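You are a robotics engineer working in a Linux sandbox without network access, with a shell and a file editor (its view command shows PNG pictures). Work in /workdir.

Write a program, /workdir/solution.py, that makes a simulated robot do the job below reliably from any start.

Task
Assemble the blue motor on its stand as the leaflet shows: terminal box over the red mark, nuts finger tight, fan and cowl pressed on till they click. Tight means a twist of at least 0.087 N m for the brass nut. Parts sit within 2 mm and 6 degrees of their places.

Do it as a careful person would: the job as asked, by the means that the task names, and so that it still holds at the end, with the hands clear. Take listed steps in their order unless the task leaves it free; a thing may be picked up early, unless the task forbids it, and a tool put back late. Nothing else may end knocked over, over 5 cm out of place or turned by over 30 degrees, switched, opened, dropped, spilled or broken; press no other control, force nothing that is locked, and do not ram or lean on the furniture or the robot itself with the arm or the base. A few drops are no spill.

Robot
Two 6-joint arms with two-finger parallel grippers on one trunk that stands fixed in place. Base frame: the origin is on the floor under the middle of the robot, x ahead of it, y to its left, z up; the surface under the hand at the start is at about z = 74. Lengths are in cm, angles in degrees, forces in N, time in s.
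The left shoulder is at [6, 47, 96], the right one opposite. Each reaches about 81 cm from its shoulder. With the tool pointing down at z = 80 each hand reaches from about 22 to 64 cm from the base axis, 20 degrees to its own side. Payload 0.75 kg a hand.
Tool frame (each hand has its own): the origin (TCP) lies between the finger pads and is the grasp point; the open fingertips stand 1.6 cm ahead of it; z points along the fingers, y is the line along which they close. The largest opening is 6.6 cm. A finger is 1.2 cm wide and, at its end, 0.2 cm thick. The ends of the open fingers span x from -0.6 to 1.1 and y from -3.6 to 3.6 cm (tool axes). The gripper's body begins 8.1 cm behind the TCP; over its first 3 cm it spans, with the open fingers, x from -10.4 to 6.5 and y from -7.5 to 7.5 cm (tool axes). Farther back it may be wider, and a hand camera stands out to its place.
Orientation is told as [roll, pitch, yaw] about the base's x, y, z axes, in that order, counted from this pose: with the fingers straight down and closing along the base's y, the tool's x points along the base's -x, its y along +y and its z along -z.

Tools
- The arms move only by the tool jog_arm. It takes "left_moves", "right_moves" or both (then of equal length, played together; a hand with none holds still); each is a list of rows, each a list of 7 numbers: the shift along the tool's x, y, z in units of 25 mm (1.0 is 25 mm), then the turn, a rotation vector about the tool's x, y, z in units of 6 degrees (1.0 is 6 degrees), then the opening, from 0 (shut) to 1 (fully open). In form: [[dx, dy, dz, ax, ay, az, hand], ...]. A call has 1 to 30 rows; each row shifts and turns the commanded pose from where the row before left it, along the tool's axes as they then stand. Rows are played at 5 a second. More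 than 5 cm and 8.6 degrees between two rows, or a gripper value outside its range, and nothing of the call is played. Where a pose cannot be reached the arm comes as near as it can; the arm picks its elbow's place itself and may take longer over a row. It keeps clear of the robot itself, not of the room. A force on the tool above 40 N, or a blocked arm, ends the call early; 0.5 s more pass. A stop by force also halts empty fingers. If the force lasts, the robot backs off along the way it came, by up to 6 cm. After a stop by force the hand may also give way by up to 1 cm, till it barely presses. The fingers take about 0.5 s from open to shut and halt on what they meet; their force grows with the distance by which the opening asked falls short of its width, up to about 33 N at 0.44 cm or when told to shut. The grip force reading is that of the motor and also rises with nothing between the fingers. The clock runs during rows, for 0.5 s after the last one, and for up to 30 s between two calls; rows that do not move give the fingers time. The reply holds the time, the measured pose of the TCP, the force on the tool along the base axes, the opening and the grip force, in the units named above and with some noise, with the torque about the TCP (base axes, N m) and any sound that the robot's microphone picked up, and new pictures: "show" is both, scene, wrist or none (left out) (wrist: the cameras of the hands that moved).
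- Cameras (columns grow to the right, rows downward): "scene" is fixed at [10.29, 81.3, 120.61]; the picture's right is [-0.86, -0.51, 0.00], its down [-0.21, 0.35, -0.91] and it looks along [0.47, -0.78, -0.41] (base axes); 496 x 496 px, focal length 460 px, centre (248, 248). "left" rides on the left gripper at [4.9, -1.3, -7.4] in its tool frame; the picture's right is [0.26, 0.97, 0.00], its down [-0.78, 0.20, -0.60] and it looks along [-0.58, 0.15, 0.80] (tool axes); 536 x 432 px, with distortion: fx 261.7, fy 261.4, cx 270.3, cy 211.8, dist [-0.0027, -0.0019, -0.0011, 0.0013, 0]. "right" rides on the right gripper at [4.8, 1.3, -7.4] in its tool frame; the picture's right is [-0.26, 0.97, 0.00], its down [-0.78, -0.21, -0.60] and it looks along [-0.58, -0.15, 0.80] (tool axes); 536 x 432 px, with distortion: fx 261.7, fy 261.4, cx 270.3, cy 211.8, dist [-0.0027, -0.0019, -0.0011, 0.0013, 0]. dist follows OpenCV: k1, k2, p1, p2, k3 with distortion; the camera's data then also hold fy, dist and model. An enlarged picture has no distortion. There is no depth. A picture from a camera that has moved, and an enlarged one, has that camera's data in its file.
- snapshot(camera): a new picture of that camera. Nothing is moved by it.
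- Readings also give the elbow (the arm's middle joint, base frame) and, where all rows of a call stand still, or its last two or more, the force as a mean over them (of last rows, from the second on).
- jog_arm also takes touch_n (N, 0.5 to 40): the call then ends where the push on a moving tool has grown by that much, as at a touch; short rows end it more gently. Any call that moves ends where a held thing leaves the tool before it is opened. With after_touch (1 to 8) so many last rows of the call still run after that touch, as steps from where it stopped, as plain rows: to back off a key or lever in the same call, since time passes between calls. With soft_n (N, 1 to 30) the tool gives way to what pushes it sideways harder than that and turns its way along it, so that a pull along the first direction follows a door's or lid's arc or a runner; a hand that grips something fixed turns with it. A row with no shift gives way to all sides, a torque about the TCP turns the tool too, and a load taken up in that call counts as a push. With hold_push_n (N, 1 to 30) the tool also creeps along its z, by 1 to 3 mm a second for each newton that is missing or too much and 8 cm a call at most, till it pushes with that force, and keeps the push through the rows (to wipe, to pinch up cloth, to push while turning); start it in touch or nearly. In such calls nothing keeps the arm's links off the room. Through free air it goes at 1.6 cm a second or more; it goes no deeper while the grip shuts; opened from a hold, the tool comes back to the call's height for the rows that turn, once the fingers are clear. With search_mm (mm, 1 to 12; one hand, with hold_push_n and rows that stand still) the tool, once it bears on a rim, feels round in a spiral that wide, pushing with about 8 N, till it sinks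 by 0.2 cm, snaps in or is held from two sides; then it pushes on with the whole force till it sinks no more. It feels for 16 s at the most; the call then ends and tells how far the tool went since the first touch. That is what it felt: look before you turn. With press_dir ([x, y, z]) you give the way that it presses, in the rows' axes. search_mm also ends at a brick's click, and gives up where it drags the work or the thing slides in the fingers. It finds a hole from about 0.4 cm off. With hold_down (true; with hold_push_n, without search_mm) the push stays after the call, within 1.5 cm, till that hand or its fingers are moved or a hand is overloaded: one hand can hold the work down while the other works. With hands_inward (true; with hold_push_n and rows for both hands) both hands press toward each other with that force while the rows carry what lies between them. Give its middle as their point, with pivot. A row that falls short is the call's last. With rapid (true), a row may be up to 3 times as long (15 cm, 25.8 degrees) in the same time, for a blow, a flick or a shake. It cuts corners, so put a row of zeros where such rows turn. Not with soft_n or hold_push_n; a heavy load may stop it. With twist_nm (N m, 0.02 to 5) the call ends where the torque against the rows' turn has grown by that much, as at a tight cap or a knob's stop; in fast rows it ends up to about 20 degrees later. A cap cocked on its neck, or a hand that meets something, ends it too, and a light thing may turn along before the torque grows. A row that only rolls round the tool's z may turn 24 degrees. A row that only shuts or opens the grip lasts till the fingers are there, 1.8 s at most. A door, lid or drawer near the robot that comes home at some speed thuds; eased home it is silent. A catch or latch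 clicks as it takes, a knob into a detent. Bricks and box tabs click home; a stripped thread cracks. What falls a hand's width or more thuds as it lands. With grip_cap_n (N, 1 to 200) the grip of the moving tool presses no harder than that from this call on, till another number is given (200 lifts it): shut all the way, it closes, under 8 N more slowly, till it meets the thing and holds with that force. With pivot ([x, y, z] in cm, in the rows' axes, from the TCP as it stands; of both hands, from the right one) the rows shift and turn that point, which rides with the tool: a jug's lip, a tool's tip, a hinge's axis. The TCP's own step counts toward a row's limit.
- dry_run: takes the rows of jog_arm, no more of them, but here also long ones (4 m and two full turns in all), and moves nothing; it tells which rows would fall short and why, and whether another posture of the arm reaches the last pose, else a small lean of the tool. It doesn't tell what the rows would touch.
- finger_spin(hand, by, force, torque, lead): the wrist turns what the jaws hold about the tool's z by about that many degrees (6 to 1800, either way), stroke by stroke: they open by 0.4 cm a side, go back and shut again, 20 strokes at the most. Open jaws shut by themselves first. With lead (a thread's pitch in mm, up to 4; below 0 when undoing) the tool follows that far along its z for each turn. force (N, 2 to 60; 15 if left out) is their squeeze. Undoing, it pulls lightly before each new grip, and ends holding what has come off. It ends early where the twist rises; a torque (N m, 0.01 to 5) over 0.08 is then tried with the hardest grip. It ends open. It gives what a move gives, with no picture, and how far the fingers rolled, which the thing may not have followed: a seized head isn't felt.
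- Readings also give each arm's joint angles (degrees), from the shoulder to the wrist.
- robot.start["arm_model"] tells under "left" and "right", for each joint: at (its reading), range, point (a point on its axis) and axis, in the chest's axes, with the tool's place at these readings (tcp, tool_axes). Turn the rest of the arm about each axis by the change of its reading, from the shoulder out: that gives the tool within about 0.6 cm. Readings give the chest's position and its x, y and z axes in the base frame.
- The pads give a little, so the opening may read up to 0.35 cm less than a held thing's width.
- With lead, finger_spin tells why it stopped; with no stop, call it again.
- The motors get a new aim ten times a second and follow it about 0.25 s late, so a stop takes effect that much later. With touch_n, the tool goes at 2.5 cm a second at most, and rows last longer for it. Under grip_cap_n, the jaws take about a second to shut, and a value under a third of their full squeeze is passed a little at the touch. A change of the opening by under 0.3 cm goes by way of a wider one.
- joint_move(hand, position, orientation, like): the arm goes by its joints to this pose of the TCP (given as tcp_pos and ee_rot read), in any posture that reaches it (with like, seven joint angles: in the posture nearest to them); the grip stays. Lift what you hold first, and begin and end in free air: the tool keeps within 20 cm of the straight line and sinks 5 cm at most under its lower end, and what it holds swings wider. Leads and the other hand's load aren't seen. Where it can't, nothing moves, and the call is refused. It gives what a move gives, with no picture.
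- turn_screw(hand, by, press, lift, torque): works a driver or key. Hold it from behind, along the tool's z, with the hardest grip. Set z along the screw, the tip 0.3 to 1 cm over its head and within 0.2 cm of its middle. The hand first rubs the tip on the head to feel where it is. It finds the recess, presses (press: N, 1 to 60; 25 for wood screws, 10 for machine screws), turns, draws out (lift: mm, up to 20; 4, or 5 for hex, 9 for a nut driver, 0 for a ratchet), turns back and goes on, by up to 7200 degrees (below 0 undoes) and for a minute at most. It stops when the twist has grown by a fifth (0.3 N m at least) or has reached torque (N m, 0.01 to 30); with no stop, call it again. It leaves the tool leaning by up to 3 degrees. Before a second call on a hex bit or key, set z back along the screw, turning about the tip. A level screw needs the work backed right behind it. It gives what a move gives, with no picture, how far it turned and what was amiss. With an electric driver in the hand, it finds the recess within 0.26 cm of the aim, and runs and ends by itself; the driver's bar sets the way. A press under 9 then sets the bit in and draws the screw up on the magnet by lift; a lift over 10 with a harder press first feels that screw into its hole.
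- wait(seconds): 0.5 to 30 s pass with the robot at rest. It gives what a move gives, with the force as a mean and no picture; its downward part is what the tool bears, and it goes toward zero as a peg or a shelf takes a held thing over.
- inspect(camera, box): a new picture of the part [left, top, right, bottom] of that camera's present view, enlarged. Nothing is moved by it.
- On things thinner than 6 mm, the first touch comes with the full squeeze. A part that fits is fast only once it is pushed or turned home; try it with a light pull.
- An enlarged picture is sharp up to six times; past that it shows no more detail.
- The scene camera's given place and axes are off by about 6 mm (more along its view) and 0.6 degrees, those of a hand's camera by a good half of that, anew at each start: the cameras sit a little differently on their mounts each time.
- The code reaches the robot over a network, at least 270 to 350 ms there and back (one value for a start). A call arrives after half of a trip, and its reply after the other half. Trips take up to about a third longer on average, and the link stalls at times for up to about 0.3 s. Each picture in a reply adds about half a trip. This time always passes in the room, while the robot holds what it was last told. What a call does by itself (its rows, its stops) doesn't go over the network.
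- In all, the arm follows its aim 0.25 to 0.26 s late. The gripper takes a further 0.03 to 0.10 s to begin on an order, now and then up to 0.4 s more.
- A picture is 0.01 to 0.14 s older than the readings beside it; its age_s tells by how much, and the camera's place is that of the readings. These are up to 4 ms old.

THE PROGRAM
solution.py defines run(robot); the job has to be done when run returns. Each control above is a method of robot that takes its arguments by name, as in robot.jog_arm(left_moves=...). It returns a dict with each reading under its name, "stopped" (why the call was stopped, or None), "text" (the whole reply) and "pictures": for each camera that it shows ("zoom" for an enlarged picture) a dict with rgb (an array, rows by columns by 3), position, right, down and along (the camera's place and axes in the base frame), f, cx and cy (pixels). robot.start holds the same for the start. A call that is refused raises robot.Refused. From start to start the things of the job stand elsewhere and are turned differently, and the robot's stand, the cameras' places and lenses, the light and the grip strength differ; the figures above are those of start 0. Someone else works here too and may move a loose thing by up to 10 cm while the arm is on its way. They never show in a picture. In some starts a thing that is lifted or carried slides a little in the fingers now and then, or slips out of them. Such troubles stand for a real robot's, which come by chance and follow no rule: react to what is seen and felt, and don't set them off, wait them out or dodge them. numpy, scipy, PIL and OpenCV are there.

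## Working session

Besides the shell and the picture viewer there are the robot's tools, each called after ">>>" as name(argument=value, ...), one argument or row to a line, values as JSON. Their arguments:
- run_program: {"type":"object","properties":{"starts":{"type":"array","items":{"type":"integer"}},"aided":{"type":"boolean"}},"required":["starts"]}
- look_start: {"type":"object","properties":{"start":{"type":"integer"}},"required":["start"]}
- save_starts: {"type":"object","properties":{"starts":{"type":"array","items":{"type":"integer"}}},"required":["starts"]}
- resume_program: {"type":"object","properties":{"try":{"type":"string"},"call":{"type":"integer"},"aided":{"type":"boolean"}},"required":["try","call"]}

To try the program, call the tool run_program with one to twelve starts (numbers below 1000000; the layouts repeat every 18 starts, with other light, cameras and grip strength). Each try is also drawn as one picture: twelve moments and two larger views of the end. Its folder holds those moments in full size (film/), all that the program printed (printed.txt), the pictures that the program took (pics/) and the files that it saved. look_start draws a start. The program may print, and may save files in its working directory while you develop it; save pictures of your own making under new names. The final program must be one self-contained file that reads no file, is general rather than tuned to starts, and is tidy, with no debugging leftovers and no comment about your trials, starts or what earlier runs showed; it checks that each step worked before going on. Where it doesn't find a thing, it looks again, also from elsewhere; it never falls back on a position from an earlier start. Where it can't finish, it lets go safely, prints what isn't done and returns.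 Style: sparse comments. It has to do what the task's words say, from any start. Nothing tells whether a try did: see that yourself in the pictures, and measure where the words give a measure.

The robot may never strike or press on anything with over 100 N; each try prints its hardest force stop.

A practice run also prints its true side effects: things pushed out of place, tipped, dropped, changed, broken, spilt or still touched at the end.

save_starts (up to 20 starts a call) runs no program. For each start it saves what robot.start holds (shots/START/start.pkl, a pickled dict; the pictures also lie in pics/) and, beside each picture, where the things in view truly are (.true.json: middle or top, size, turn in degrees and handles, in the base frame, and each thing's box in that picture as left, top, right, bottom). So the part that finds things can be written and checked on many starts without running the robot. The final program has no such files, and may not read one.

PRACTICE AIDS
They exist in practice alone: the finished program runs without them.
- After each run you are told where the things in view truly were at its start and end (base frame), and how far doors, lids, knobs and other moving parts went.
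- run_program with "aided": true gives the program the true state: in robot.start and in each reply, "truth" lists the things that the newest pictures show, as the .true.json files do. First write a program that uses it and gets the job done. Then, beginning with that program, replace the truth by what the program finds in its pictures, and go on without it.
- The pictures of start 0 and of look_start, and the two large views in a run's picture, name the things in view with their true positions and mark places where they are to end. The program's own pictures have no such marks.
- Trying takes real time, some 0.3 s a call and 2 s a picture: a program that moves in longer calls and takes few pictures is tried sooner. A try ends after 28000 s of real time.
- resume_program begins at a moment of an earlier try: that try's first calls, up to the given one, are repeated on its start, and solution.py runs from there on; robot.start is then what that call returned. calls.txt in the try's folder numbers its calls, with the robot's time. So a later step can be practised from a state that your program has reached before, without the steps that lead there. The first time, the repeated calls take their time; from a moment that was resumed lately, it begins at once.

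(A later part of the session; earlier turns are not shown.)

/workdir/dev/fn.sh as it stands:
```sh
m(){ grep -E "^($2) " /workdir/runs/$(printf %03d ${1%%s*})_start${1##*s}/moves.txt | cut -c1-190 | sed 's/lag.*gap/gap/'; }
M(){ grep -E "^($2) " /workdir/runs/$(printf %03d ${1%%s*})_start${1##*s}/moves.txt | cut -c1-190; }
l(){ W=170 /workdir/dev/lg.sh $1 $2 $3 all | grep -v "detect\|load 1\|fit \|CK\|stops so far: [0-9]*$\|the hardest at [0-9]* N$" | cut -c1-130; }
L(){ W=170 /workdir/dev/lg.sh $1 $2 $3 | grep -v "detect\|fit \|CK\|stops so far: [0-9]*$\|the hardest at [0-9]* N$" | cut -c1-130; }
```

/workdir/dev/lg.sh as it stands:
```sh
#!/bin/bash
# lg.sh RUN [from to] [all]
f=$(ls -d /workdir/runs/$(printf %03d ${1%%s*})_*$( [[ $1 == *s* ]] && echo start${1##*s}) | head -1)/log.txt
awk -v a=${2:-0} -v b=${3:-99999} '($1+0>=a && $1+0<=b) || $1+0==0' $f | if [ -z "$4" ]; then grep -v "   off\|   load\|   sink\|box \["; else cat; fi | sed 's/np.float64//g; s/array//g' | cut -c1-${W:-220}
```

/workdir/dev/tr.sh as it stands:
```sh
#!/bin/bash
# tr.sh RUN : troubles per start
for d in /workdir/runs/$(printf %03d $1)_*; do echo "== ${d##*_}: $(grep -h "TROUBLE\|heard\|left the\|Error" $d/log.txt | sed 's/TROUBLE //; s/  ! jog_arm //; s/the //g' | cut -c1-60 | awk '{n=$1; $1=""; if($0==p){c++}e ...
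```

>>> run_program(
  starts=[252,235,236,238,240,242,244,245,246,248,249,251],
)

```text
start 252: the program ran to its end; ended at 2296 s after 1225 calls; force stops 1, the hardest at 40 N; side effects: none; picture: runs/062_start252/film.png
truly, at the start (base frame, cm): rotor middle [72.8, 35.4, 76.0], turned 0.0 degrees; spacer ring middle [52.2, 39.9, 75.9], turned -94.0 degrees; ball bearing middle [51.4, 33.9, 75.4], turned -94.0 degrees; ball bearing middle [50.9, 28.0, 75.4], turned -94.0 degrees; stator middle [64.6, -4.9, 77.3], turned 96.0 degrees; end shield middle [61.3, -21.4, 75.1], turned -104.0 degrees; run capacitor middle [48.5, 17.4, 76.6], turned 70.0 degrees; tie rod washer middle [55.4, 31.2, 76.0], turned -94.0 degrees; tie rod washer middle [55.0, 26.4, 76.0], turned -94.0 degrees; cooling fan middle [74.3, 40.5, 75.0], turned -65.0 degrees; fan cowl middle [48.4, -18.2, 76.1], turned -112.0 degrees; brass nut middle [48.2, 39.7, 75.5], turned -107.0 degrees; brass nut middle [46.3, 25.4, 75.5], turned 108.0 degrees; brass nut middle [47.1, 33.3, 75.5], turned 111.0 degrees; brass nut middle [46.9, 30.0, 75.5], turned -94.0 degrees; motor flange middle [59.6, 8.0, 81.8], turned -90.0 degrees
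truly, at the end (base frame, cm): rotor middle [59.6, 8.0, 81.5], turned -11.0 degrees; spacer ring middle [59.5, 8.0, 78.3], turned -152.0 degrees; ball bearing middle [59.6, 8.0, 78.9], turned -139.0 degrees; stator middle [58.7, 6.6, 81.4], turned -90.0 degrees; end shield middle [59.6, 8.1, 85.4], turned -90.0 degrees; tie rod washer middle [63.3, 4.3, 85.4], turned -11.0 degrees; cooling fan middle [74.5, 40.5, 75.0], turned -65.0 degrees; fan cowl middle [48.4, -18.2, 76.1], turned -112.0 degrees; brass nut middle [63.3, 11.7, 86.0], turned -20.0 degrees; brass nut middle [55.9, 4.3, 86.0], turned 78.0 degrees; brass nut middle [63.3, 4.3, 86.6], turned 138.0 degrees; brass nut middle [55.9, 11.7, 86.0], turned -103.0 degrees; motor flange middle [59.6, 8.0, 81.8], turned -90.0 degrees; rotor block middle [72.6, 22.1, 76.6], turned -91.0 degrees; peg board middle [51.6, 34.0, 75.2], turned -94.0 degrees; motor leaflet middle [91.6, 12.8, 87.3], turned -87.0 degrees
Stopped: the left arm does not get there. Not done: nut, fan, cowl, capacitor

start 235: the program ran to its end; ended at 2000 s after 1053 calls; force stops 0; side effects: none; picture: runs/062_start235/film.png
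truly, at the start (base frame, cm): rotor middle [56.7, 37.6, 76.0], turned -174.0 degrees; spacer ring middle [32.7, 34.1, 75.9], turned -88.0 degrees; ball bearing middle [32.6, 28.1, 75.4], turned -88.0 degrees; ball bearing middle [32.8, 22.1, 75.4], turned -88.0 degrees; stator middle [56.3, -22.5, 77.3], turned -91.0 degrees; end shield middle [40.0, -12.8, 75.1], turned 5.0 degrees; run capacitor middle [32.2, 2.2, 76.6], turned 110.0 degrees; tie rod washer middle [36.5, 35.5, 76.0], turned -88.0 degrees; tie rod washer middle [36.7, 30.7, 76.0], turned -88.0 degrees; tie rod washer middle [36.9, 25.9, 76.0], turned -88.0 degrees; tie rod washer middle [37.1, 21.1, 76.0], turned -88.0 degrees; cooling fan middle [45.2, 35.8, 75.0], turned -70.0 degrees; fan cowl middle [35.9, -28.2, 76.1], turned -7.0 degrees; brass nut middle [28.5, 34.2, 75.5], turned 42.0 degrees; brass nut middle [28.7, 30.4, 75.5], turned -71.0 degrees; brass nut middle [28.9, 25.6, 75.5], turned -54.0 degrees
truly, at the end (base frame, cm): rotor middle [44.5, 3.0, 81.5], turned 146.0 degrees; spacer ring middle [44.5, 2.9, 78.3], turned -103.0 degrees; ball bearing middle [44.5, 3.0, 78.9], turned -92.0 degrees; ball bearing middle [44.5, 3.0, 84.9], turned -91.0 degrees; stator middle [43.7, 1.6, 81.4], turned -90.0 degrees; end shield middle [44.6, 3.0, 85.4], turned -1.0 degrees; run capacitor middle [44.5, -2.8, 82.2], turned 154.0 degrees; tie rod washer middle [40.8, -0.8, 85.4], turned -115.0 degrees; tie rod washer middle [40.8, 6.6, 85.4], turned -109.0 degrees; tie rod washer middle [48.2, -0.7, 85.4], turned -39.0 degrees; tie rod washer middle [48.3, 6.6, 85.4], turned -95.0 degrees; cooling fan middle [44.5, 3.0, 87.6], turned -102.0 degrees; fan cowl middle [44.6, 3.0,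 87.4], turned 30.0 degrees; brass nut middle [40.9, 6.6, 86.0], turned 48.0 degrees; brass nut middle [48.3, 6.6, 86.0], turned -49.0 degrees; brass nut middle [48.3, -0.8, 86.0], turned -100.0 degrees
The motor is assembled.

start 236: the program ran to its end; ended at 1922 s after 980 calls; force stops 0; side effects: none; picture: runs/062_start236/film.png
truly, at the start (base frame, cm): rotor middle [61.2, 18.3, 80.7], turned 150.0 degrees; spacer ring middle [38.6, 44.7, 75.9], turned -94.0 degrees; ball bearing middle [37.9, 38.7, 75.4], turned -94.0 degrees; ball bearing middle [37.5, 32.8, 75.4], turned -94.0 degrees; stator middle [52.6, -5.6, 77.3], turned -154.0 degrees; end shield middle [34.8, 6.4, 75.1], turned 174.0 degrees; run capacitor middle [32.6, -9.1, 76.6], turned 153.0 degrees; tie rod washer middle [42.5, 45.7, 76.0], turned -94.0 degrees; tie rod washer middle [42.2, 40.9, 76.0], turned -94.0 degrees; tie rod washer middle [41.9, 36.1, 76.0], turned -94.0 degrees; tie rod washer middle [41.6, 31.3, 76.0], turned -94.0 degrees; cooling fan middle [54.5, 41.7, 75.0], turned -59.0 degrees; fan cowl middle [56.1, -22.9, 76.1], turned -41.0 degrees; brass nut middle [34.5, 46.2, 75.5], turned -94.0 degrees; brass nut middle [34.2, 41.4, 75.5], turned -77.0 degrees; brass nut middle [33.9, 36.6, 75.5], turned -60.0 degrees
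truly, at the end (base frame, cm): ball bearing middle [49.6, 13.0, 78.9], turned -116.0 degrees; stator middle [48.8, 11.5, 81.4], turned -91.0 degrees; end shield middle [49.6, 13.0, 85.4], turned 179.0 degrees; run capacitor middle [49.6, 7.1, 82.2], turned -106.0 degrees; tie rod washer middle [45.9, 9.4, 85.4], turned -141.0 degrees; tie rod washer middle [53.3, 9.3, 85.4], turned -107.0 degrees; tie rod washer middle [45.9, 16.7, 85.4], turned -115.0 degrees; cooling fan middle [49.6, 13.0, 87.6], turned -106.0 degrees; fan cowl middle [49.6, 13.0, 87.4], turned 3.0 degrees; brass nut middle [53.3, 9.3, 86.0], turned -19.0 degrees; brass nut middle [53.3, 16.7, 86.0], turned -105.0 degrees; brass nut middle [45.9, 9.3, 86.0], turned -65.0 degrees; brass nut middle [45.9, 16.7, 86.0], turned -52.0 degrees; new brush unit middle [36.5, -43.8, 75.6], turned -82.0 degrees; new brush unit middle [36.5, -48.2, 75.6], turned -90.0 degrees; peg board middle [38.0, 38.7, 75.2], turned -94.0 degrees
The motor is assembled.

start 238: the program ran to its end; ended at 1884 s after 990 calls; force stops 0; side effects: none; picture: runs/062_start238/film.png
truly, at the start (base frame, cm): rotor middle [45.7, 30.3, 80.7], turned -137.0 degrees; spacer ring middle [32.2, 43.7, 75.9], turned -78.0 degrees; ball bearing middle [33.0, 37.7, 75.4], turned -78.0 degrees; ball bearing middle [34.2, 31.8, 75.4], turned -78.0 degrees; stator middle [45.7, -6.6, 77.3], turned 56.0 degrees; end shield middle [28.5, 10.2, 75.1], turned -34.0 degrees; run capacitor middle [28.4, -4.9, 76.6], turned 180.0 degrees; tie rod washer middle [35.7, 45.6, 76.0], turned -78.0 degrees; tie rod washer middle [36.7, 40.9, 76.0], turned -78.0 degrees; tie rod washer middle [37.6, 36.2, 76.0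], turned -78.0 degrees; tie rod washer middle [38.6, 31.5, 76.0], turned -78.0 degrees; cooling fan middle [51.1, 41.8, 75.0], turned -102.0 degrees; fan cowl middle [54.4, -25.3, 76.1], turned -66.0 degrees; brass nut middle [27.9, 44.0, 75.5], turned -78.0 degrees; brass nut middle [28.8, 39.3, 75.5], turned -61.0 degrees; brass nut middle [29.8, 34.6, 75.5], turned -44.0 degrees
truly, at the end (base frame, cm): rotor middle [44.7, 13.0, 81.5], turned -160.0 degrees; ball bearing middle [44.7, 13.0, 84.9], turned -92.0 degrees; stator middle [43.8, 11.5, 81.4], turned -90.0 degrees; end shield middle [44.7, 13.0, 85.4], turned 0.0 degrees; run capacitor middle [44.6, 7.1, 82.2], turned -42.0 degrees; tie rod washer middle [41.0, 16.7, 85.4], turned -115.0 degrees; fan cowl middle [44.7, 13.0, 87.4], turned -18.0 degrees; brass nut middle [40.9, 16.7, 86.0], turned -74.0 degrees; brass nut middle [48.3, 16.7, 86.0], turned -52.0 degrees; brass nut middle [40.9, 9.3, 86.0], turned -8.0 degrees; new brush unit middle [31.5, -43.8, 75.6], turned -82.0 degrees; new brush unit middle [31.5, -48.2, 75.6], turned -90.0 degrees; peg board middle [33.2, 37.8, 75.2], turned -78.0 degrees; spares tray middle [31.6, -46.0, 74.4], turned -86.0 degrees; rotor block middle [53.6, 28.0, 76.6], turned -90.0 degrees; motor flange middle [44.6, 13.0, 81.8], turned -90.0 degrees
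The motor is assembled.

start 240: the program ran to its end; ended at 1889 s after 1027 calls; force stops 0; side effects: none; picture: runs/062_start240/film.png
truly, at the start (base frame, cm): rotor middle [52.5, 21.7, 80.7], turned 71.0 degrees; spacer ring middle [42.0, 42.7, 75.9], turned -94.0 degrees; ball bearing middle [41.2, 36.7, 75.4], turned -94.0 degrees; ball bearing middle [40.8, 30.7, 75.4], turned -94.0 degrees; stator middle [55.9, -17.2, 77.3], turned 142.0 degrees; end shield middle [36.5, -7.2, 75.1], turned 10.0 degrees; run capacitor middle [31.0, 32.5, 76.6], turned 56.0 degrees; tie rod washer middle [45.9, 43.6, 76.0], turned -94.0 degrees; tie rod washer middle [45.5, 38.8, 76.0], turned -94.0 degrees; tie rod washer middle [45.2, 34.0, 76.0], turned -94.0 degrees; tie rod washer middle [44.9, 29.2, 76.0], turned -94.0 degrees; cooling fan middle [54.9, 46.9, 75.0], turned -89.0 degrees; fan cowl middle [33.7, -18.5, 76.1], turned -96.0 degrees; brass nut middle [37.9, 44.2, 75.5], turned -94.0 degrees; brass nut middle [37.6, 39.4, 75.5], turned -77.0 degrees; brass nut middle [37.2, 34.6, 75.5], turned -60.0 degrees
truly, at the end (base frame, cm): stator middle [48.8, 11.5, 81.4], turned -91.0 degrees; end shield middle [49.7, 13.0, 85.4], turned -1.0 degrees; run capacitor middle [49.6, 7.2, 82.2], turned 58.0 degrees; tie rod washer middle [46.0, 16.7, 85.4], turned -127.0 degrees; tie rod washer middle [45.9, 9.3, 85.4], turned -125.0 degrees; tie rod washer middle [53.3, 9.3, 85.4], turned -114.0 degrees; cooling fan middle [49.6, 13.0, 87.6], turned -135.0 degrees; fan cowl middle [49.7, 13.0, 87.4], turned -56.0 degrees; brass nut middle [53.3, 9.3, 86.0], turned -104.0 degrees; brass nut middle [45.9, 16.7, 86.0], turned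 -123.0 degrees; brass nut middle [45.9, 9.3, 86.0], turned -73.0 degrees; brass nut middle [53.3, 16.7, 86.0], turned -57.0 degrees; new brush unit middle [36.5, -43.8, 75.6], turned -82.0 degrees; new brush unit middle [36.5, -48.2, 75.6], turned -90.0 degrees; spares tray middle [36.6, -46.0, 74.4], turned -86.0 degrees; peg board middle [41.3, 36.7, 75.2], turned -94.0 degrees
The motor is assembled.

start 242: the program ran to its end; ended at 1839 s after 965 calls; force stops 0; side effects: none; picture: runs/062_start242/film.png
truly, at the start (base frame, cm): rotor middle [57.0, 8.4, 80.7], turned -150.0 degrees; spacer ring middle [38.6, 38.9, 75.9], turned -102.0 degrees; ball bearing middle [37.0, 33.2, 75.4], turned -102.0 degrees; ball bearing middle [35.7, 27.3, 75.4], turned -102.0 degrees; stator middle [55.6, -14.9, 77.3], turned 82.0 degrees; end shield middle [41.8, -10.0, 75.1], turned 115.0 degrees; run capacitor middle [34.5, 18.9, 76.6], turned 34.0 degrees; tie rod washer middle [42.6, 39.3, 76.0], turned -102.0 degrees; tie rod washer middle [41.6, 34.6, 76.0], turned -102.0 degrees; tie rod washer middle [40.6, 29.9, 76.0], turned -102.0 degrees; tie rod washer middle [39.6, 25.2, 76.0], turned -102.0 degrees; cooling fan middle [52.4, 38.7, 75.0], turned -77.0 degrees; fan cowl middle [35.1, -24.8, 76.1], turned -125.0 degrees; brass nut middle [34.8, 41.0, 75.5], turned -102.0 degrees; brass nut middle [33.8, 36.3, 75.5], turned -85.0 degrees; brass nut middle [32.8, 31.6, 75.5], turned -68.0 degrees
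truly, at the end (base frame, cm): ball bearing middle [44.6, 8.0, 78.9], turned -119.0 degrees; stator middle [43.7, 6.5, 81.4], turned -91.0 degrees; end shield middle [44.5, 8.0, 85.4], turned 179.0 degrees; run capacitor middle [44.5, 2.2, 82.2], turned 4.0 degrees; tie rod washer middle [40.9, 4.3, 85.4], turned -132.0 degrees; tie rod washer middle [48.3, 4.3, 85.4], turned -112.0 degrees; fan cowl middle [44.5, 8.0, 87.4], turned -82.0 degrees; brass nut middle [48.3, 4.3, 86.0], turned -99.0 degrees; brass nut middle [40.9, 4.3, 86.0], turned -126.0 degrees; brass nut middle [40.9, 11.7, 86.0], turned -73.0 degrees; new brush unit middle [31.5, -48.8, 75.6], turned -82.0 degrees; peg board middle [37.1, 33.1, 75.2], turned -102.0 degrees; new brush unit middle [31.5, -53.2, 75.6], turned -90.0 degrees; spares tray middle [31.6, -51.0, 74.4], turned -86.0 degrees; rotor block middle [53.6, 23.0, 76.6], turned -90.0 degrees; motor flange middle [44.6, 8.0, 81.8], turned -90.0 degrees
The motor is assembled.

start 244: the program ran to its end; ended at 1922 s after 1003 calls; force stops 0; side effects: none; picture: runs/062_start244/film.png
truly, at the start (base frame, cm): rotor middle [55.7, -1.6, 80.7], turned 167.0 degrees; spacer ring middle [34.5, 23.4, 75.9], turned -83.0 degrees; ball bearing middle [34.8, 17.4, 75.4], turned -83.0 degrees; ball bearing middle [35.5, 11.4, 75.4], turned -83.0 degrees; stator middle [51.2, -32.4, 77.3], turned -44.0 degrees; end shield middle [33.1, -25.7, 75.1], turned 139.0 degrees; run capacitor middle [26.2, -0.3, 76.6], turned -66.0 degrees; tie rod washer middle [38.1, 25.0, 76.0], turned -83.0 degrees; tie rod washer middle [38.7, 20.3, 76.0], turned -83.0 degrees; tie rod washer middle [39.3, 15.5, 76.0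], turned -83.0 degrees; tie rod washer middle [39.9, 10.7, 76.0], turned -83.0 degrees; cooling fan middle [50.4, 23.0, 75.0], turned -59.0 degrees; fan cowl middle [33.5, -43.4, 76.1], turned -47.0 degrees; brass nut middle [30.2, 24.1, 75.5], turned -83.0 degrees; brass nut middle [30.8, 19.3, 75.5], turned -66.0 degrees; brass nut middle [31.3, 14.6, 75.5], turned -49.0 degrees
truly, at the end (base frame, cm): rotor middle [44.5, -7.0, 81.5], turned -161.0 degrees; spacer ring middle [44.6, -7.0, 78.3], turned -147.0 degrees; ball bearing middle [44.5, -7.0, 84.9], turned 178.0 degrees; ball bearing middle [44.5, -7.0, 78.9], turned -89.0 degrees; stator middle [43.7, -8.4, 81.4], turned -91.0 degrees; end shield middle [44.6, -7.0, 85.4], turned 179.0 degrees; run capacitor middle [44.5, -12.8, 82.2], turned -39.0 degrees; tie rod washer middle [40.9, -10.7, 85.4], turned -9.0 degrees; tie rod washer middle [48.3, -3.3, 85.4], turned -56.0 degrees; tie rod washer middle [40.9, -3.4, 85.4], turned -104.0 degrees; tie rod washer middle [48.3, -10.7, 85.4], turned -114.0 degrees; cooling fan middle [44.5, -7.0, 87.6], turned -115.0 degrees; fan cowl middle [44.6, -7.0, 87.4], turned -19.0 degrees; brass nut middle [48.3, -10.7, 86.0], turned -103.0 degrees; brass nut middle [40.9, -10.7, 86.0], turned -132.0 degrees; brass nut middle [40.9, -3.3, 86.0], turned -60.0 degrees
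The motor is assembled.

start 245: the program ran to its end; ended at 1786 s after 955 calls; force stops 0; side effects: none; picture: runs/062_start245/film.png
truly, at the start (base frame, cm): rotor middle [52.2, 33.8, 80.7], turned -65.0 degrees; spacer ring middle [40.5, 41.8, 75.9], turned -106.0 degrees; ball bearing middle [38.5, 36.2, 75.4], turned -106.0 degrees; ball bearing middle [36.8, 30.4, 75.4], turned -106.0 degrees; stator middle [56.9, 1.2, 77.3], turned 175.0 degrees; end shield middle [36.4, 0.0, 75.1], turned -41.0 degrees; run capacitor middle [45.3, -16.6, 76.6], turned -115.0 degrees; tie rod washer middle [44.5, 41.9, 76.0], turned -106.0 degrees; tie rod washer middle [43.2, 37.3, 76.0], turned -106.0 degrees; tie rod washer middle [41.8, 32.7, 76.0], turned -106.0 degrees; tie rod washer middle [40.5, 28.1, 76.0], turned -106.0 degrees; cooling fan middle [65.3, 43.3, 75.0], turned -92.0 degrees; fan cowl middle [54.6, -16.1, 76.1], turned -11.0 degrees; brass nut middle [36.8, 44.2, 75.5], turned -106.0 degrees; brass nut middle [35.5, 39.6, 75.5], turned -89.0 degrees; brass nut middle [34.1, 35.0, 75.5], turned -72.0 degrees
truly, at the end (base frame, cm): rotor middle [49.6, 13.0, 81.5], turned -84.0 degrees; ball bearing middle [49.6, 13.0, 78.9], turned -74.0 degrees; stator middle [48.8, 11.6, 81.4], turned -90.0 degrees; end shield middle [49.6, 13.0, 85.4], turned -1.0 degrees; run capacitor middle [49.6, 7.2, 82.2], turned -55.0 degrees; tie rod washer middle [45.9, 9.3, 85.4], turned -135.0 degrees; tie rod washer middle [45.9, 16.7, 85.4], turned -123.0 degrees; tie rod washer middle [53.3, 9.3, 85.4], turned -114.0 degrees; cooling fan middle [49.6, 13.0, 87.6], turned -123.0 degrees; fan cowl middle [49.6, 13.0, 87.4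], turned 45.0 degrees; brass nut middle [53.3, 16.7, 86.0], turned -112.0 degrees; brass nut middle [45.9, 9.3, 86.0], turned -129.0 degrees; brass nut middle [45.9, 16.7, 86.0], turned -73.0 degrees; brass nut middle [53.3, 9.3, 86.0], turned -39.0 degrees; new brush unit middle [36.5, -43.8, 75.6], turned -82.0 degrees; new brush unit middle [36.5, -48.2, 75.6], turned -90.0 degrees
The motor is assembled.

start 246: the program ran to its end; ended at 2191 s after 1235 calls; force stops 0; side effects: none; picture: runs/062_start246/film.png
truly, at the start (base frame, cm): rotor middle [58.3, 13.0, 80.7], turned 118.0 degrees; spacer ring middle [41.8, 36.5, 75.9], turned -101.0 degrees; ball bearing middle [40.3, 30.7, 75.4], turned -101.0 degrees; ball bearing middle [39.1, 22.5, 75.4], turned -15.0 degrees; stator middle [59.0, -23.9, 77.3], turned -73.0 degrees; end shield middle [42.0, -14.5, 75.1], turned 113.0 degrees; run capacitor middle [58.3, -5.7, 76.6], turned 67.0 degrees; tie rod washer middle [45.7, 37.0, 76.0], turned -101.0 degrees; tie rod washer middle [44.8, 32.3, 76.0], turned -101.0 degrees; tie rod washer middle [43.9, 27.6, 76.0], turned -101.0 degrees; tie rod washer middle [43.1, 22.9, 76.0], turned -101.0 degrees; cooling fan middle [64.8, 33.5, 75.0], turned -98.0 degrees; fan cowl middle [43.8, -30.8, 76.1], turned -51.0 degrees; brass nut middle [37.8, 38.5, 75.5], turned -101.0 degrees; brass nut middle [38.8, 27.6, 75.5], turned -83.0 degrees; brass nut middle [36.3, 30.7, 75.5], turned -120.0 degrees
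truly, at the end (base frame, cm): rotor middle [49.5, 8.0, 81.5], turned 104.0 degrees; ball bearing middle [49.6, 8.0, 84.9], turned -122.0 degrees; ball bearing middle [49.5, 8.0, 78.9], turned -29.0 degrees; stator middle [48.7, 6.5, 81.4], turned -90.0 degrees; end shield middle [49.6, 8.0, 85.4], turned 180.0 degrees; run capacitor middle [49.6, 2.2, 82.2], turned 82.0 degrees; tie rod washer middle [45.9, 4.3, 85.4], turned -139.0 degrees; tie rod washer middle [53.3, 4.3, 85.4], turned -116.0 degrees; tie rod washer middle [53.3, 11.6, 85.4], turned -114.0 degrees; cooling fan middle [49.5, 8.0, 87.6], turned -128.0 degrees; fan cowl middle [49.6, 8.0, 87.4], turned -11.0 degrees; brass nut middle [45.9, 11.7, 86.0], turned 126.0 degrees; brass nut middle [45.9, 4.3, 86.0], turned -72.0 degrees; brass nut middle [53.3, 4.3, 86.0], turned -43.0 degrees; brass nut middle [53.3, 11.7, 86.0], turned 23.0 degrees; new brush unit middle [36.5, -48.8, 75.6], turned -82.0 degrees
The motor is assembled.

start 248: the program ran to its end; ended at 2018 s after 1099 calls; force stops 0; side effects: none; picture: runs/062_start248/film.png
truly, at the start (base frame, cm): rotor middle [45.0, 6.0, 80.7], turned 24.0 degrees; spacer ring middle [33.1, 22.4, 75.9], turned -86.0 degrees; ball bearing middle [33.1, 16.4, 75.4], turned -86.0 degrees; ball bearing middle [33.8, 7.6, 75.4], turned 83.0 degrees; stator middle [54.6, -24.5, 77.3], turned 173.0 degrees; end shield middle [33.9, -22.0, 75.1], turned -71.0 degrees; run capacitor middle [57.1, -8.7, 76.6], turned 97.0 degrees; tie rod washer middle [36.8, 23.9, 76.0], turned -86.0 degrees; tie rod washer middle [37.1, 19.1, 76.0], turned -86.0 degrees; tie rod washer middle [37.4, 14.3, 76.0], turned -86.0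 degrees; tie rod washer middle [37.8, 9.5, 76.0], turned -86.0 degrees; cooling fan middle [55.3, 22.8, 75.0], turned -123.0 degrees; fan cowl middle [44.1, -40.6, 76.1], turned -140.0 degrees; brass nut middle [28.8, 23.3, 75.5], turned -86.0 degrees; brass nut middle [28.4, 19.7, 75.5], turned -106.0 degrees; brass nut middle [28.8, 12.3, 75.5], turned 113.0 degrees
truly, at the end (base frame, cm): rotor middle [44.6, -6.9, 81.5], turned 4.0 degrees; spacer ring middle [44.6, -6.9, 78.3], turned -151.0 degrees; ball bearing middle [44.6, -6.9, 84.9], turned -93.0 degrees; ball bearing middle [44.6, -7.0, 78.9], turned 61.0 degrees; stator middle [43.8, -8.4, 81.4], turned -90.0 degrees; end shield middle [44.6, -7.0, 85.4], turned -91.0 degrees; run capacitor middle [44.6, -12.7, 82.2], turned 70.0 degrees; tie rod washer middle [40.9, -10.6, 85.4], turned -70.0 degrees; tie rod washer middle [48.2, -10.7, 85.4], turned -159.0 degrees; tie rod washer middle [48.3, -3.3, 85.4], turned -107.0 degrees; tie rod washer middle [40.9, -3.3, 85.4], turned -107.0 degrees; cooling fan middle [44.6, -6.9, 87.6], turned -166.0 degrees; fan cowl middle [44.6, -7.0, 87.4], turned -104.0 degrees; brass nut middle [48.3, -10.7, 86.0], turned -102.0 degrees; brass nut middle [40.9, -3.3, 86.0], turned 2.0 degrees; brass nut middle [48.3, -3.3, 86.0], turned 80.0 degrees
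The motor is assembled.

start 249: the program ran to its end; ended at 2004 s after 1149 calls; force stops 0; side effects: none; picture: runs/062_start249/film.png
truly, at the start (base frame, cm): rotor middle [50.1, 19.3, 80.7], turned -18.0 degrees; spacer ring middle [35.2, 35.3, 75.9], turned -85.0 degrees; ball bearing middle [35.3, 29.3, 75.4], turned -85.0 degrees; ball bearing middle [35.8, 23.3, 75.4], turned -85.0 degrees; stator middle [58.0, -21.5, 77.3], turned -79.0 degrees; end shield middle [41.9, -6.6, 75.1], turned 62.0 degrees; run capacitor middle [35.1, 15.4, 76.6], turned -52.0 degrees; tie rod washer middle [38.9, 36.8, 76.0], turned -85.0 degrees; tie rod washer middle [39.3, 32.0, 76.0], turned -85.0 degrees; tie rod washer middle [39.7, 27.3, 76.0], turned -85.0 degrees; tie rod washer middle [40.0, 22.5, 76.0], turned -85.0 degrees; cooling fan middle [58.8, 36.0, 75.0], turned -92.0 degrees; fan cowl middle [42.0, -25.8, 76.1], turned -97.0 degrees; brass nut middle [30.9, 36.2, 75.5], turned -85.0 degrees; brass nut middle [30.4, 32.2, 75.5], turned 47.0 degrees; brass nut middle [31.7, 26.6, 75.5], turned -51.0 degrees
truly, at the end (base frame, cm): rotor middle [49.6, 8.1, 81.5], turned -33.0 degrees; ball bearing middle [49.6, 8.1, 84.9], turned -86.0 degrees; ball bearing middle [49.6, 8.0, 78.9], turned -91.0 degrees; stator middle [48.8, 6.6, 81.4], turned -90.0 degrees; end shield middle [49.6, 8.1, 85.4], turned 90.0 degrees; run capacitor middle [49.6, 2.2, 82.2], turned -38.0 degrees; tie rod washer middle [45.9, 4.3, 85.4], turned -115.0 degrees; tie rod washer middle [53.2, 4.3, 85.4], turned -40.0 degrees; tie rod washer middle [53.3, 11.6, 85.4], turned -114.0 degrees; cooling fan middle [49.6, 8.1, 87.6], turned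 -120.0 degrees; fan cowl middle [49.6, 8.1, 87.4], turned -46.0 degrees; brass nut middle [53.3, 4.3, 86.0], turned 141.0 degrees; brass nut middle [53.3, 11.7, 86.0], turned -49.0 degrees; brass nut middle [45.9, 4.3, 86.0], turned 8.0 degrees; new brush unit middle [36.5, -48.8, 75.6], turned -82.0 degrees; new brush unit middle [36.5, -53.2, 75.6], turned -90.0 degrees
The motor is assembled.

start 251: the program ran to its end; ended at 2065 s after 1039 calls; force stops 0; side effects: none; picture: runs/062_start251/film.png
truly, at the start (base frame, cm): rotor middle [54.4, 22.0, 80.7], turned -133.0 degrees; spacer ring middle [42.5, 42.8, 75.9], turned -105.0 degrees; ball bearing middle [40.6, 37.1, 75.4], turned -105.0 degrees; ball bearing middle [39.0, 31.3, 75.4], turned -105.0 degrees; stator middle [55.9, -5.0, 77.3], turned -124.0 degrees; end shield middle [34.7, 9.7, 75.1], turned -24.0 degrees; run capacitor middle [28.2, 28.2, 76.6], turned 114.0 degrees; tie rod washer middle [46.5, 43.0, 76.0], turned -105.0 degrees; tie rod washer middle [45.3, 38.3, 76.0], turned -105.0 degrees; tie rod washer middle [44.0, 33.7, 76.0], turned -105.0 degrees; tie rod washer middle [42.8, 29.1, 76.0], turned -105.0 degrees; cooling fan middle [63.4, 41.8, 75.0], turned -74.0 degrees; fan cowl middle [39.8, -16.2, 76.1], turned 148.0 degrees; brass nut middle [39.2, 46.2, 75.5], turned -131.0 degrees; brass nut middle [37.4, 43.3, 75.5], turned -84.0 degrees; brass nut middle [36.3, 35.8, 75.5], turned -71.0 degrees
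truly, at the end (base frame, cm): stator middle [48.9, 11.5, 81.4], turned -91.0 degrees; end shield middle [49.7, 13.0, 85.4], turned -1.0 degrees; run capacitor middle [49.6, 7.2, 82.2], turned 100.0 degrees; tie rod washer middle [46.0, 16.7, 85.4], turned -145.0 degrees; tie rod washer middle [53.2, 9.3, 85.4], turned -141.0 degrees; tie rod washer middle [45.9, 9.3, 85.4], turned -139.0 degrees; fan cowl middle [49.7, 13.0, 87.4], turned -179.0 degrees; brass nut middle [45.9, 9.3, 86.0], turned 172.0 degrees; brass nut middle [53.3, 16.7, 86.0], turned -110.0 degrees; brass nut middle [53.3, 9.3, 86.0], turned 36.0 degrees; brass nut middle [45.9, 16.7, 86.0], turned -73.0 degrees; new brush unit middle [36.5, -43.8, 75.6], turned -82.0 degrees; new brush unit middle [36.5, -48.2, 75.6], turned -90.0 degrees; spares tray middle [36.6, -46.0, 74.4], turned -86.0 degrees; peg board middle [40.6, 37.1, 75.2], turned -105.0 degrees; rotor block middle [58.6, 28.0, 76.6], turned -90.0 degrees
The motor is assembled.
```

```bash
cd /workdir; cp solution.py sol_062_dev.py; dev/tr.sh 62 | cut -c1-400
```

```text
== start235:  | 789 nut is no longer where it was | 957 heard: snap(x2)
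== start236:  | 885 heard: snap(x2)
== start238:  | 881 heard: snap(x2) | 944 capacitor is no longer where it was(x2)
== start240:  | 893 heard: snap(x2)
== start242:  | 852 heard: snap(x2)
== start244:  | 936 heard: snap(x2)
== start245:  | 870 heard: snap(x2)
== start246:  | 307 stopped in row 11 (right hand): held thing left tool; co | 308 end shield has slipped | 722 nut is no longer where it was | 1138 heard: snap(x2)
== start248:  | 367 washer sits badly in fingers(x2) | 1026 heard: snap(x2)
== start249:  | 1061 heard: snap(x2)
== start251:  | 900 heard: snap(x2)
== start252:  | 1202 left arm does not get there(x10)
```

```bash
cd /workdir; grep -n "TROUBLE\|CK step" runs/062_start252/log.txt | cut -c1-110 | tail -40; grep -i "stop" runs/062_start252/moves.txt | grep -v "twist\|touch" | cut -c1-300 | head
```

```text
110:77 === CK step 0 spacer ring real 184 cpu 34 clock 137.20
156:101 === CK step 1 bearing real 214 cpu 36 clock 178.80
217:134 === CK step 2 rotor real 258 cpu 38 clock 235.00
326:224 === CK step 3 stator real 460 cpu 71 clock 446.90
411:299 === CK step 4 bearing real 609 cpu 87 clock 622.80
491:353 === CK step 5 end shield real 684 cpu 92 clock 710.20
568:405 === CK step 6 washer real 792 cpu 105 clock 817.20
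724:470 === CK step 7 washer real 897 cpu 118 clock 917.20
820:508 === CK step 8 washer real 958 cpu 126 clock 981.90
958:568 === CK step 9 washer real 1044 cpu 140 clock 1077.50
1095:622 === CK step 10 nut real 1123 cpu 157 clock 1167.80
1221:823 === CK step 11 nut real 1833 cpu 164 clock 1530.10
1348:1022 === CK step 12 nut real 2417 cpu 170 clock 1896.30
1456:1159 === CK step 13 nut real 2822 cpu 176 clock 2157.30
1517:1202 TROUBLE the left arm does not get there
1518:1202 === CK step 13 nut real 2930 cpu 180 clock 2234.60
1520:1204 TROUBLE the left arm does not get there
1521:1204 === CK step 13 nut real 2933 cpu 180 clock 2240.50
1523:1206 TROUBLE the left arm does not get there
1524:1206 === CK step 13 nut real 2936 cpu 180 clock 2246.50
1526:1208 TROUBLE the left arm does not get there
1527:1208 === CK step 13 nut real 2939 cpu 181 clock 2252.40
1529:1210 TROUBLE the left arm does not get there
1530:1210 === CK step 13 nut real 2941 cpu 181 clock 2258.50
1532:1212 TROUBLE the left arm does not get there
1533:1212 === CK step 13 nut real 2944 cpu 181 clock 2264.50
1535:1214 TROUBLE the left arm does not get there
1536:1214 === CK step 13 nut real 2948 cpu 182 clock 2270.70
1538:1216 TROUBLE the left arm does not get there
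1539:1216 === CK step 13 nut real 2951 cpu 182 clock 2276.90
1541:1218 TROUBLE the left arm does not get there
1542:1218 === CK step 13 nut real 2954 cpu 182 clock 2282.90
1544:1220 TROUBLE the left arm does not get there
804 l rows 9 tcp [55.97  4.61 87.82] lag [ 0.   -1.29 -0.45 -0.   -0.15  0.  ] q [ 36.  54.  43.  15.  61. -34.] gap 1.12 F [ 9. -6.  4.] M [ 0.05  0.24 -0.14] stopped in row 9 (left hand): the torque grew by the amount asked; the commanded pose is now the measured one
812 l rows 9 tcp [55.7   4.57 87.85] lag [ 0.   -1.29 -0.45 -0.   -0.15  0.  ] q [ 45.  54.  41. -15.  63.  37.] gap 1.12 F [-6.  8.  1.] M [-0.18 -0.03 -0.03] stopped in row 2 (left hand): the torque grew by the amount asked; the commanded pose is now the measured one
1006 l rows 9 tcp [63.01 12.07 87.76] lag [ 0.   -1.25 -0.45 -0.   -0.15  0.  ] q [31. 50. 53. -0. 44.  1.] gap 1.12 F [-5.  3. -0.] M [-0.16 -0.21 -0.08] stopped in row 5 (left hand): the torque grew by the amount asked; the commanded pose is now the measured one
1145 l rows 9 tcp [55.94 11.93 87.78] lag [-0.   -1.22 -0.45 -0.   -0.15 -0.  ] q [ 32.  47.  53.  11.  64. -33.] gap 1.12 F [ 7. -5.  6.] M [ 0.07  0.18 -0.15] stopped in row 5 (left hand): the torque grew by the amount asked; the commanded pose is now the measured one
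1223 l rows 21 tcp [62.85 13.27 89.94] lag [  0.   -10.98  18.77   0.06  -9.85  -0.37] q [30. 71.  2.  2. 86. -1.] gap 3.53 F [-7.  4. -4.] M [0.08 0.03 0.06] stopped in row 8 (left hand): the force on the tool passed its limit at 40 N (the readings are from after the stop); the commanded pose is no
```

```bash
cd /workdir; . dev/fn.sh; l 62s252 1159 1206 | cut -c1-150 | tail -42; M 62s252 "119[0-9]|120[0-4]|122[0-9]" | cut -c1-330
```

```text
1166    off [-0.26 -0.13 -0.91] [-0.53  1.01 -0.32] 2.40
1167    off [-0.09 -0.03 -0.45] [-0.49  1.14 -0.32] 1.40
1168    off [-0.01  0.01 -0.04] [-0.41  1.05 -0.35] 1.60
1169 gap 1.12 for 1.20
1171    load 0 0 0.95 0.60 0.66
1171 taken [-0.05  0.01 -0.07  0.83 -0.67 -0.23] [ 6.4 -0.8 -4.6]
1171 bring 9.30 225
1173    load 0 0 1.00 0.60 0.66
1173    off [ 0.1   0.2  -0.55] [-0.22 -0.3  -0.01] -0.20
1174    off [ 0.06  0.01 -0.04] [-0.33 -0.56 -0.11] -0.80
1175    load 0 0 0.97 0.60 0.66
1175    off [ 0.04 -0.01 -0.68] [-0.49 -0.56 -0.21] -0.80
1176    off [-0.04  0.   -0.57] [-0.24 -0.29 -0.3 ] 3.40
1177    off [ 0.06  0.01 -0.04] [-0.38 -0.52 -0.33] 1.70
1178    load 0 0 0.99 0.60 0.66
1178    off [ 0.03 -0.05 -0.2 ] [-0.47 -0.37 -0.4 ] 1.70
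1179    off [-0.03 -0.03 -0.1 ] [-0.26 -0.2  -0.47] 3.10
1179    sink [-0.04 -0.   -0.62] [ 2.7 -1.7  3.1]
1180    sink [-0.01  0.07 -0.29] [ 8.2 -4.9  8.9]
1182   ! jog_arm left hand out of reach, approached as far as the arm can: row 1 (row 1: joint 2 at its end (1 is at the shoulder)
1182    pull 0.15 [ 1.9 -4.7  2.3]
1183    pull 0.18 [ 2.7 -5.6  2.3]
1184    pull 0.22 [ 3.3 -5.4  2.4]
1185    pull 0.24 [ 4.2 -6.   2.2]
1186    pull 0.30 [ 6.  -6.1  2.6]
1187    pull 0.32 [ 5.5 -7.   2.2]
1188    pull 0.34 [ 5.2 -7.3  1.8]
1189    pull 0.35 [ 5.7 -7.7  1.7]
1190    pull 0.37 [ 6.1 -7.7  1.2]
1191    pull 0.39 [ 6.1 -6.8  0.1]
1192    pull 0.42 [ 6.3 -7.7 -0.3]
1193    pull 0.47 [ 6.  -7.4  0.8]
1194    pull 0.49 [ 6.7 -7.1  1. ]
1195    pull 0.51 [ 5.7 -7.2 -0.8]
1197   ! jog_arm left hand out of reach, approached as far as the arm can: row 1 (row 1: joint 2 at its end (1 is at the shoulder)
1198 stroke left 45 52
1202 TROUBLE the left arm does not get there
1202 stroke left 45 52
1204 TROUBLE the left arm does not get there
1204 stroke left 45 52
1206 TROUBLE the left arm does not get there
1206 stroke left 45 52
1190 l rows 3 tcp [61.77  5.05 89.36] lag [-0.11 -2.93  1.31  0.29 -1.06 -0.34] q [ 29.  70.  12.  31.  69. -54.] gap 1.15 F [ 6. -8.  1.] M [-0.22 -0.6   0.13] 
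1191 l rows 3 tcp [61.74  5.06 89.38] lag [-0.11 -2.97  1.28  0.27 -1.06 -0.31] q [ 29.  70.  12.  31.  69. -54.] gap 1.15 F [ 6. -7.  0.] M [-0.21 -0.64  0.16] 
1192 l rows 3 tcp [61.72  5.06 89.41] lag [-0.11 -3.18  1.5   0.22 -1.13 -0.28] q [ 29.  70.  12.  31.  69. -54.] gap 1.15 F [ 6. -8. -0.] M [-0.27 -0.6   0.09] 
1193 l rows 3 tcp [61.7   5.05 89.46] lag [-0.12 -3.37  1.72  0.17 -1.16 -0.29] q [ 29.  70.  12.  31.  70. -54.] gap 1.15 F [ 6. -7.  1.] M [-0.22 -0.59  0.11] 
1194 l rows 3 tcp [61.69  5.05 89.48] lag [-0.14 -3.93  2.98  0.44 -1.79 -0.8 ] q [ 29.  70.  12.  31.  70. -54.] gap 1.15 F [ 7. -7.  1.] M [-0.23 -0.64  0.09] 
1195 l rows 3 tcp [61.68  5.06 89.5 ] lag [-0.14 -4.36  3.82  0.52 -2.17 -1.02] q [ 29.  70.  12.  31.  70. -54.] gap 1.15 F [ 6. -7. -1.] M [-0.25 -0.53  0.07] 
1196 l rows 1 tcp [61.67  5.06 89.5 ] lag [-0.14 -5.31  6.51  0.91 -3.67 -2.01] q [ 29.  70.  12.  31.  70. -54.] gap 1.15 F [ 5. -7.  2.] M [-0.14 -0.39  0.  ] 
1197 l rows 1 tcp [61.84  5.12 89.41] lag [ 0.   -2.63  1.93  0.23 -1.19 -0.65] q [ 29.  71.  11.  30.  69. -55.] gap 1.75 F [ 1. -1. -1.] M [-0.02 -0.18  0.08] left hand out of reach, appro
1198 l rows 7 tcp [62.21  5.77 92.17] lag [  0.76 -12.29  20.4    1.72 -10.87  -5.03] q [ 28.  71.   5.  31.  73. -54.] gap 1.75 F [ 6. -4.  3.] M [-0.01 -0.15  0.1 ] 
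1199 l rows 3 tcp [62.57  6.28 94.76] lag [  1.22 -14.41  22.62  -0.63 -10.83  -4.21] q [ 27.  71.   2.  34.  74. -56.] gap 1.75 F [ 8. -6.  5.] M [ 0.16  0.06 -0.06] 
1201 l rows 13 tcp [64.37  4.01 93.77] lag [  0.34 -20.36  48.05  -0.77 -30.97   0.97] q [36. 72.  2.  2. 64. -2.] gap 2.06 F [ 5. -3.  2.] M [-0.1  -0.13 -0.04] 
1202 l rows 9 tcp [64.43  4.01 93.75] lag [  0.29 -20.39  48.02  -0.44 -30.78   0.4 ] q [36. 72.  2.  1. 64. -2.] gap 2.06 F [ 3. -3.  1.] M [-0.15 -0.12 -0.01] 
1203 l rows 9 tcp [64.58  4.02 93.81] lag [  0.27 -20.42  48.01  -0.08 -30.33   0.01] q [36. 72.  2.  1. 64. -1.] gap 2.06 F [ 3. -2.  1.] M [-0.09 -0.16  0.01] 
1204 l rows 9 tcp [64.47  4.08 93.69] lag [  0.22 -20.43  48.02   0.11 -30.81  -0.04] q [36. 72.  2.  1. 64. -1.] gap 2.06 F [ 3. -1.  2.] M [-0.13 -0.12 -0.03] 
1220 l rows 9 tcp [64.19  3.88 93.3 ] lag [  0.09 -20.72  48.11  -0.11 -31.22  -0.24] q [36. 72.  2.  1. 64. -1.] gap 2.06 F [1. 0. 1.] M [-0.16 -0.11  0.  ] 
1221 l rows 1 tcp [64.19  3.89 93.29] lag [  0.1  -20.73  48.12  -0.11 -31.24  -0.23] q [36. 72.  2.  1. 65. -1.] gap 3.53 F [ 1. -1.  0.] M [-0.14 -0.07 -0.05] 
1223 l rows 21 tcp [62.85 13.27 89.94] lag [  0.   -10.98  18.77   0.06  -9.85  -0.37] q [30. 71.  2.  2. 86. -1.] gap 3.53 F [-7.  4. -4.] M [0.08 0.03 0.06] stopped in row 8 (left hand): t
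1224 l rows 3 tcp [62.74 12.96 89.97] lag [  0.   -10.88  18.57   0.06  -9.75  -0.37] q [30. 71.  2.  2. 86. -1.] gap 3.53 F [ 5. -3.  2.] M [-0.04 -0.05 -0.03] left hand out of reach, appro
1225 r rows 1 tcp [ 33.02 -41.15 101.21] lag [ 0.19 -0.6   0.02 -0.08 -0.38  0.42] q [ 13. -15. 116.  -3.  79.  -2.] gap 5.74 F [ 0.  0. -0.] M [-0.04 -0.13 -0.08] 
```

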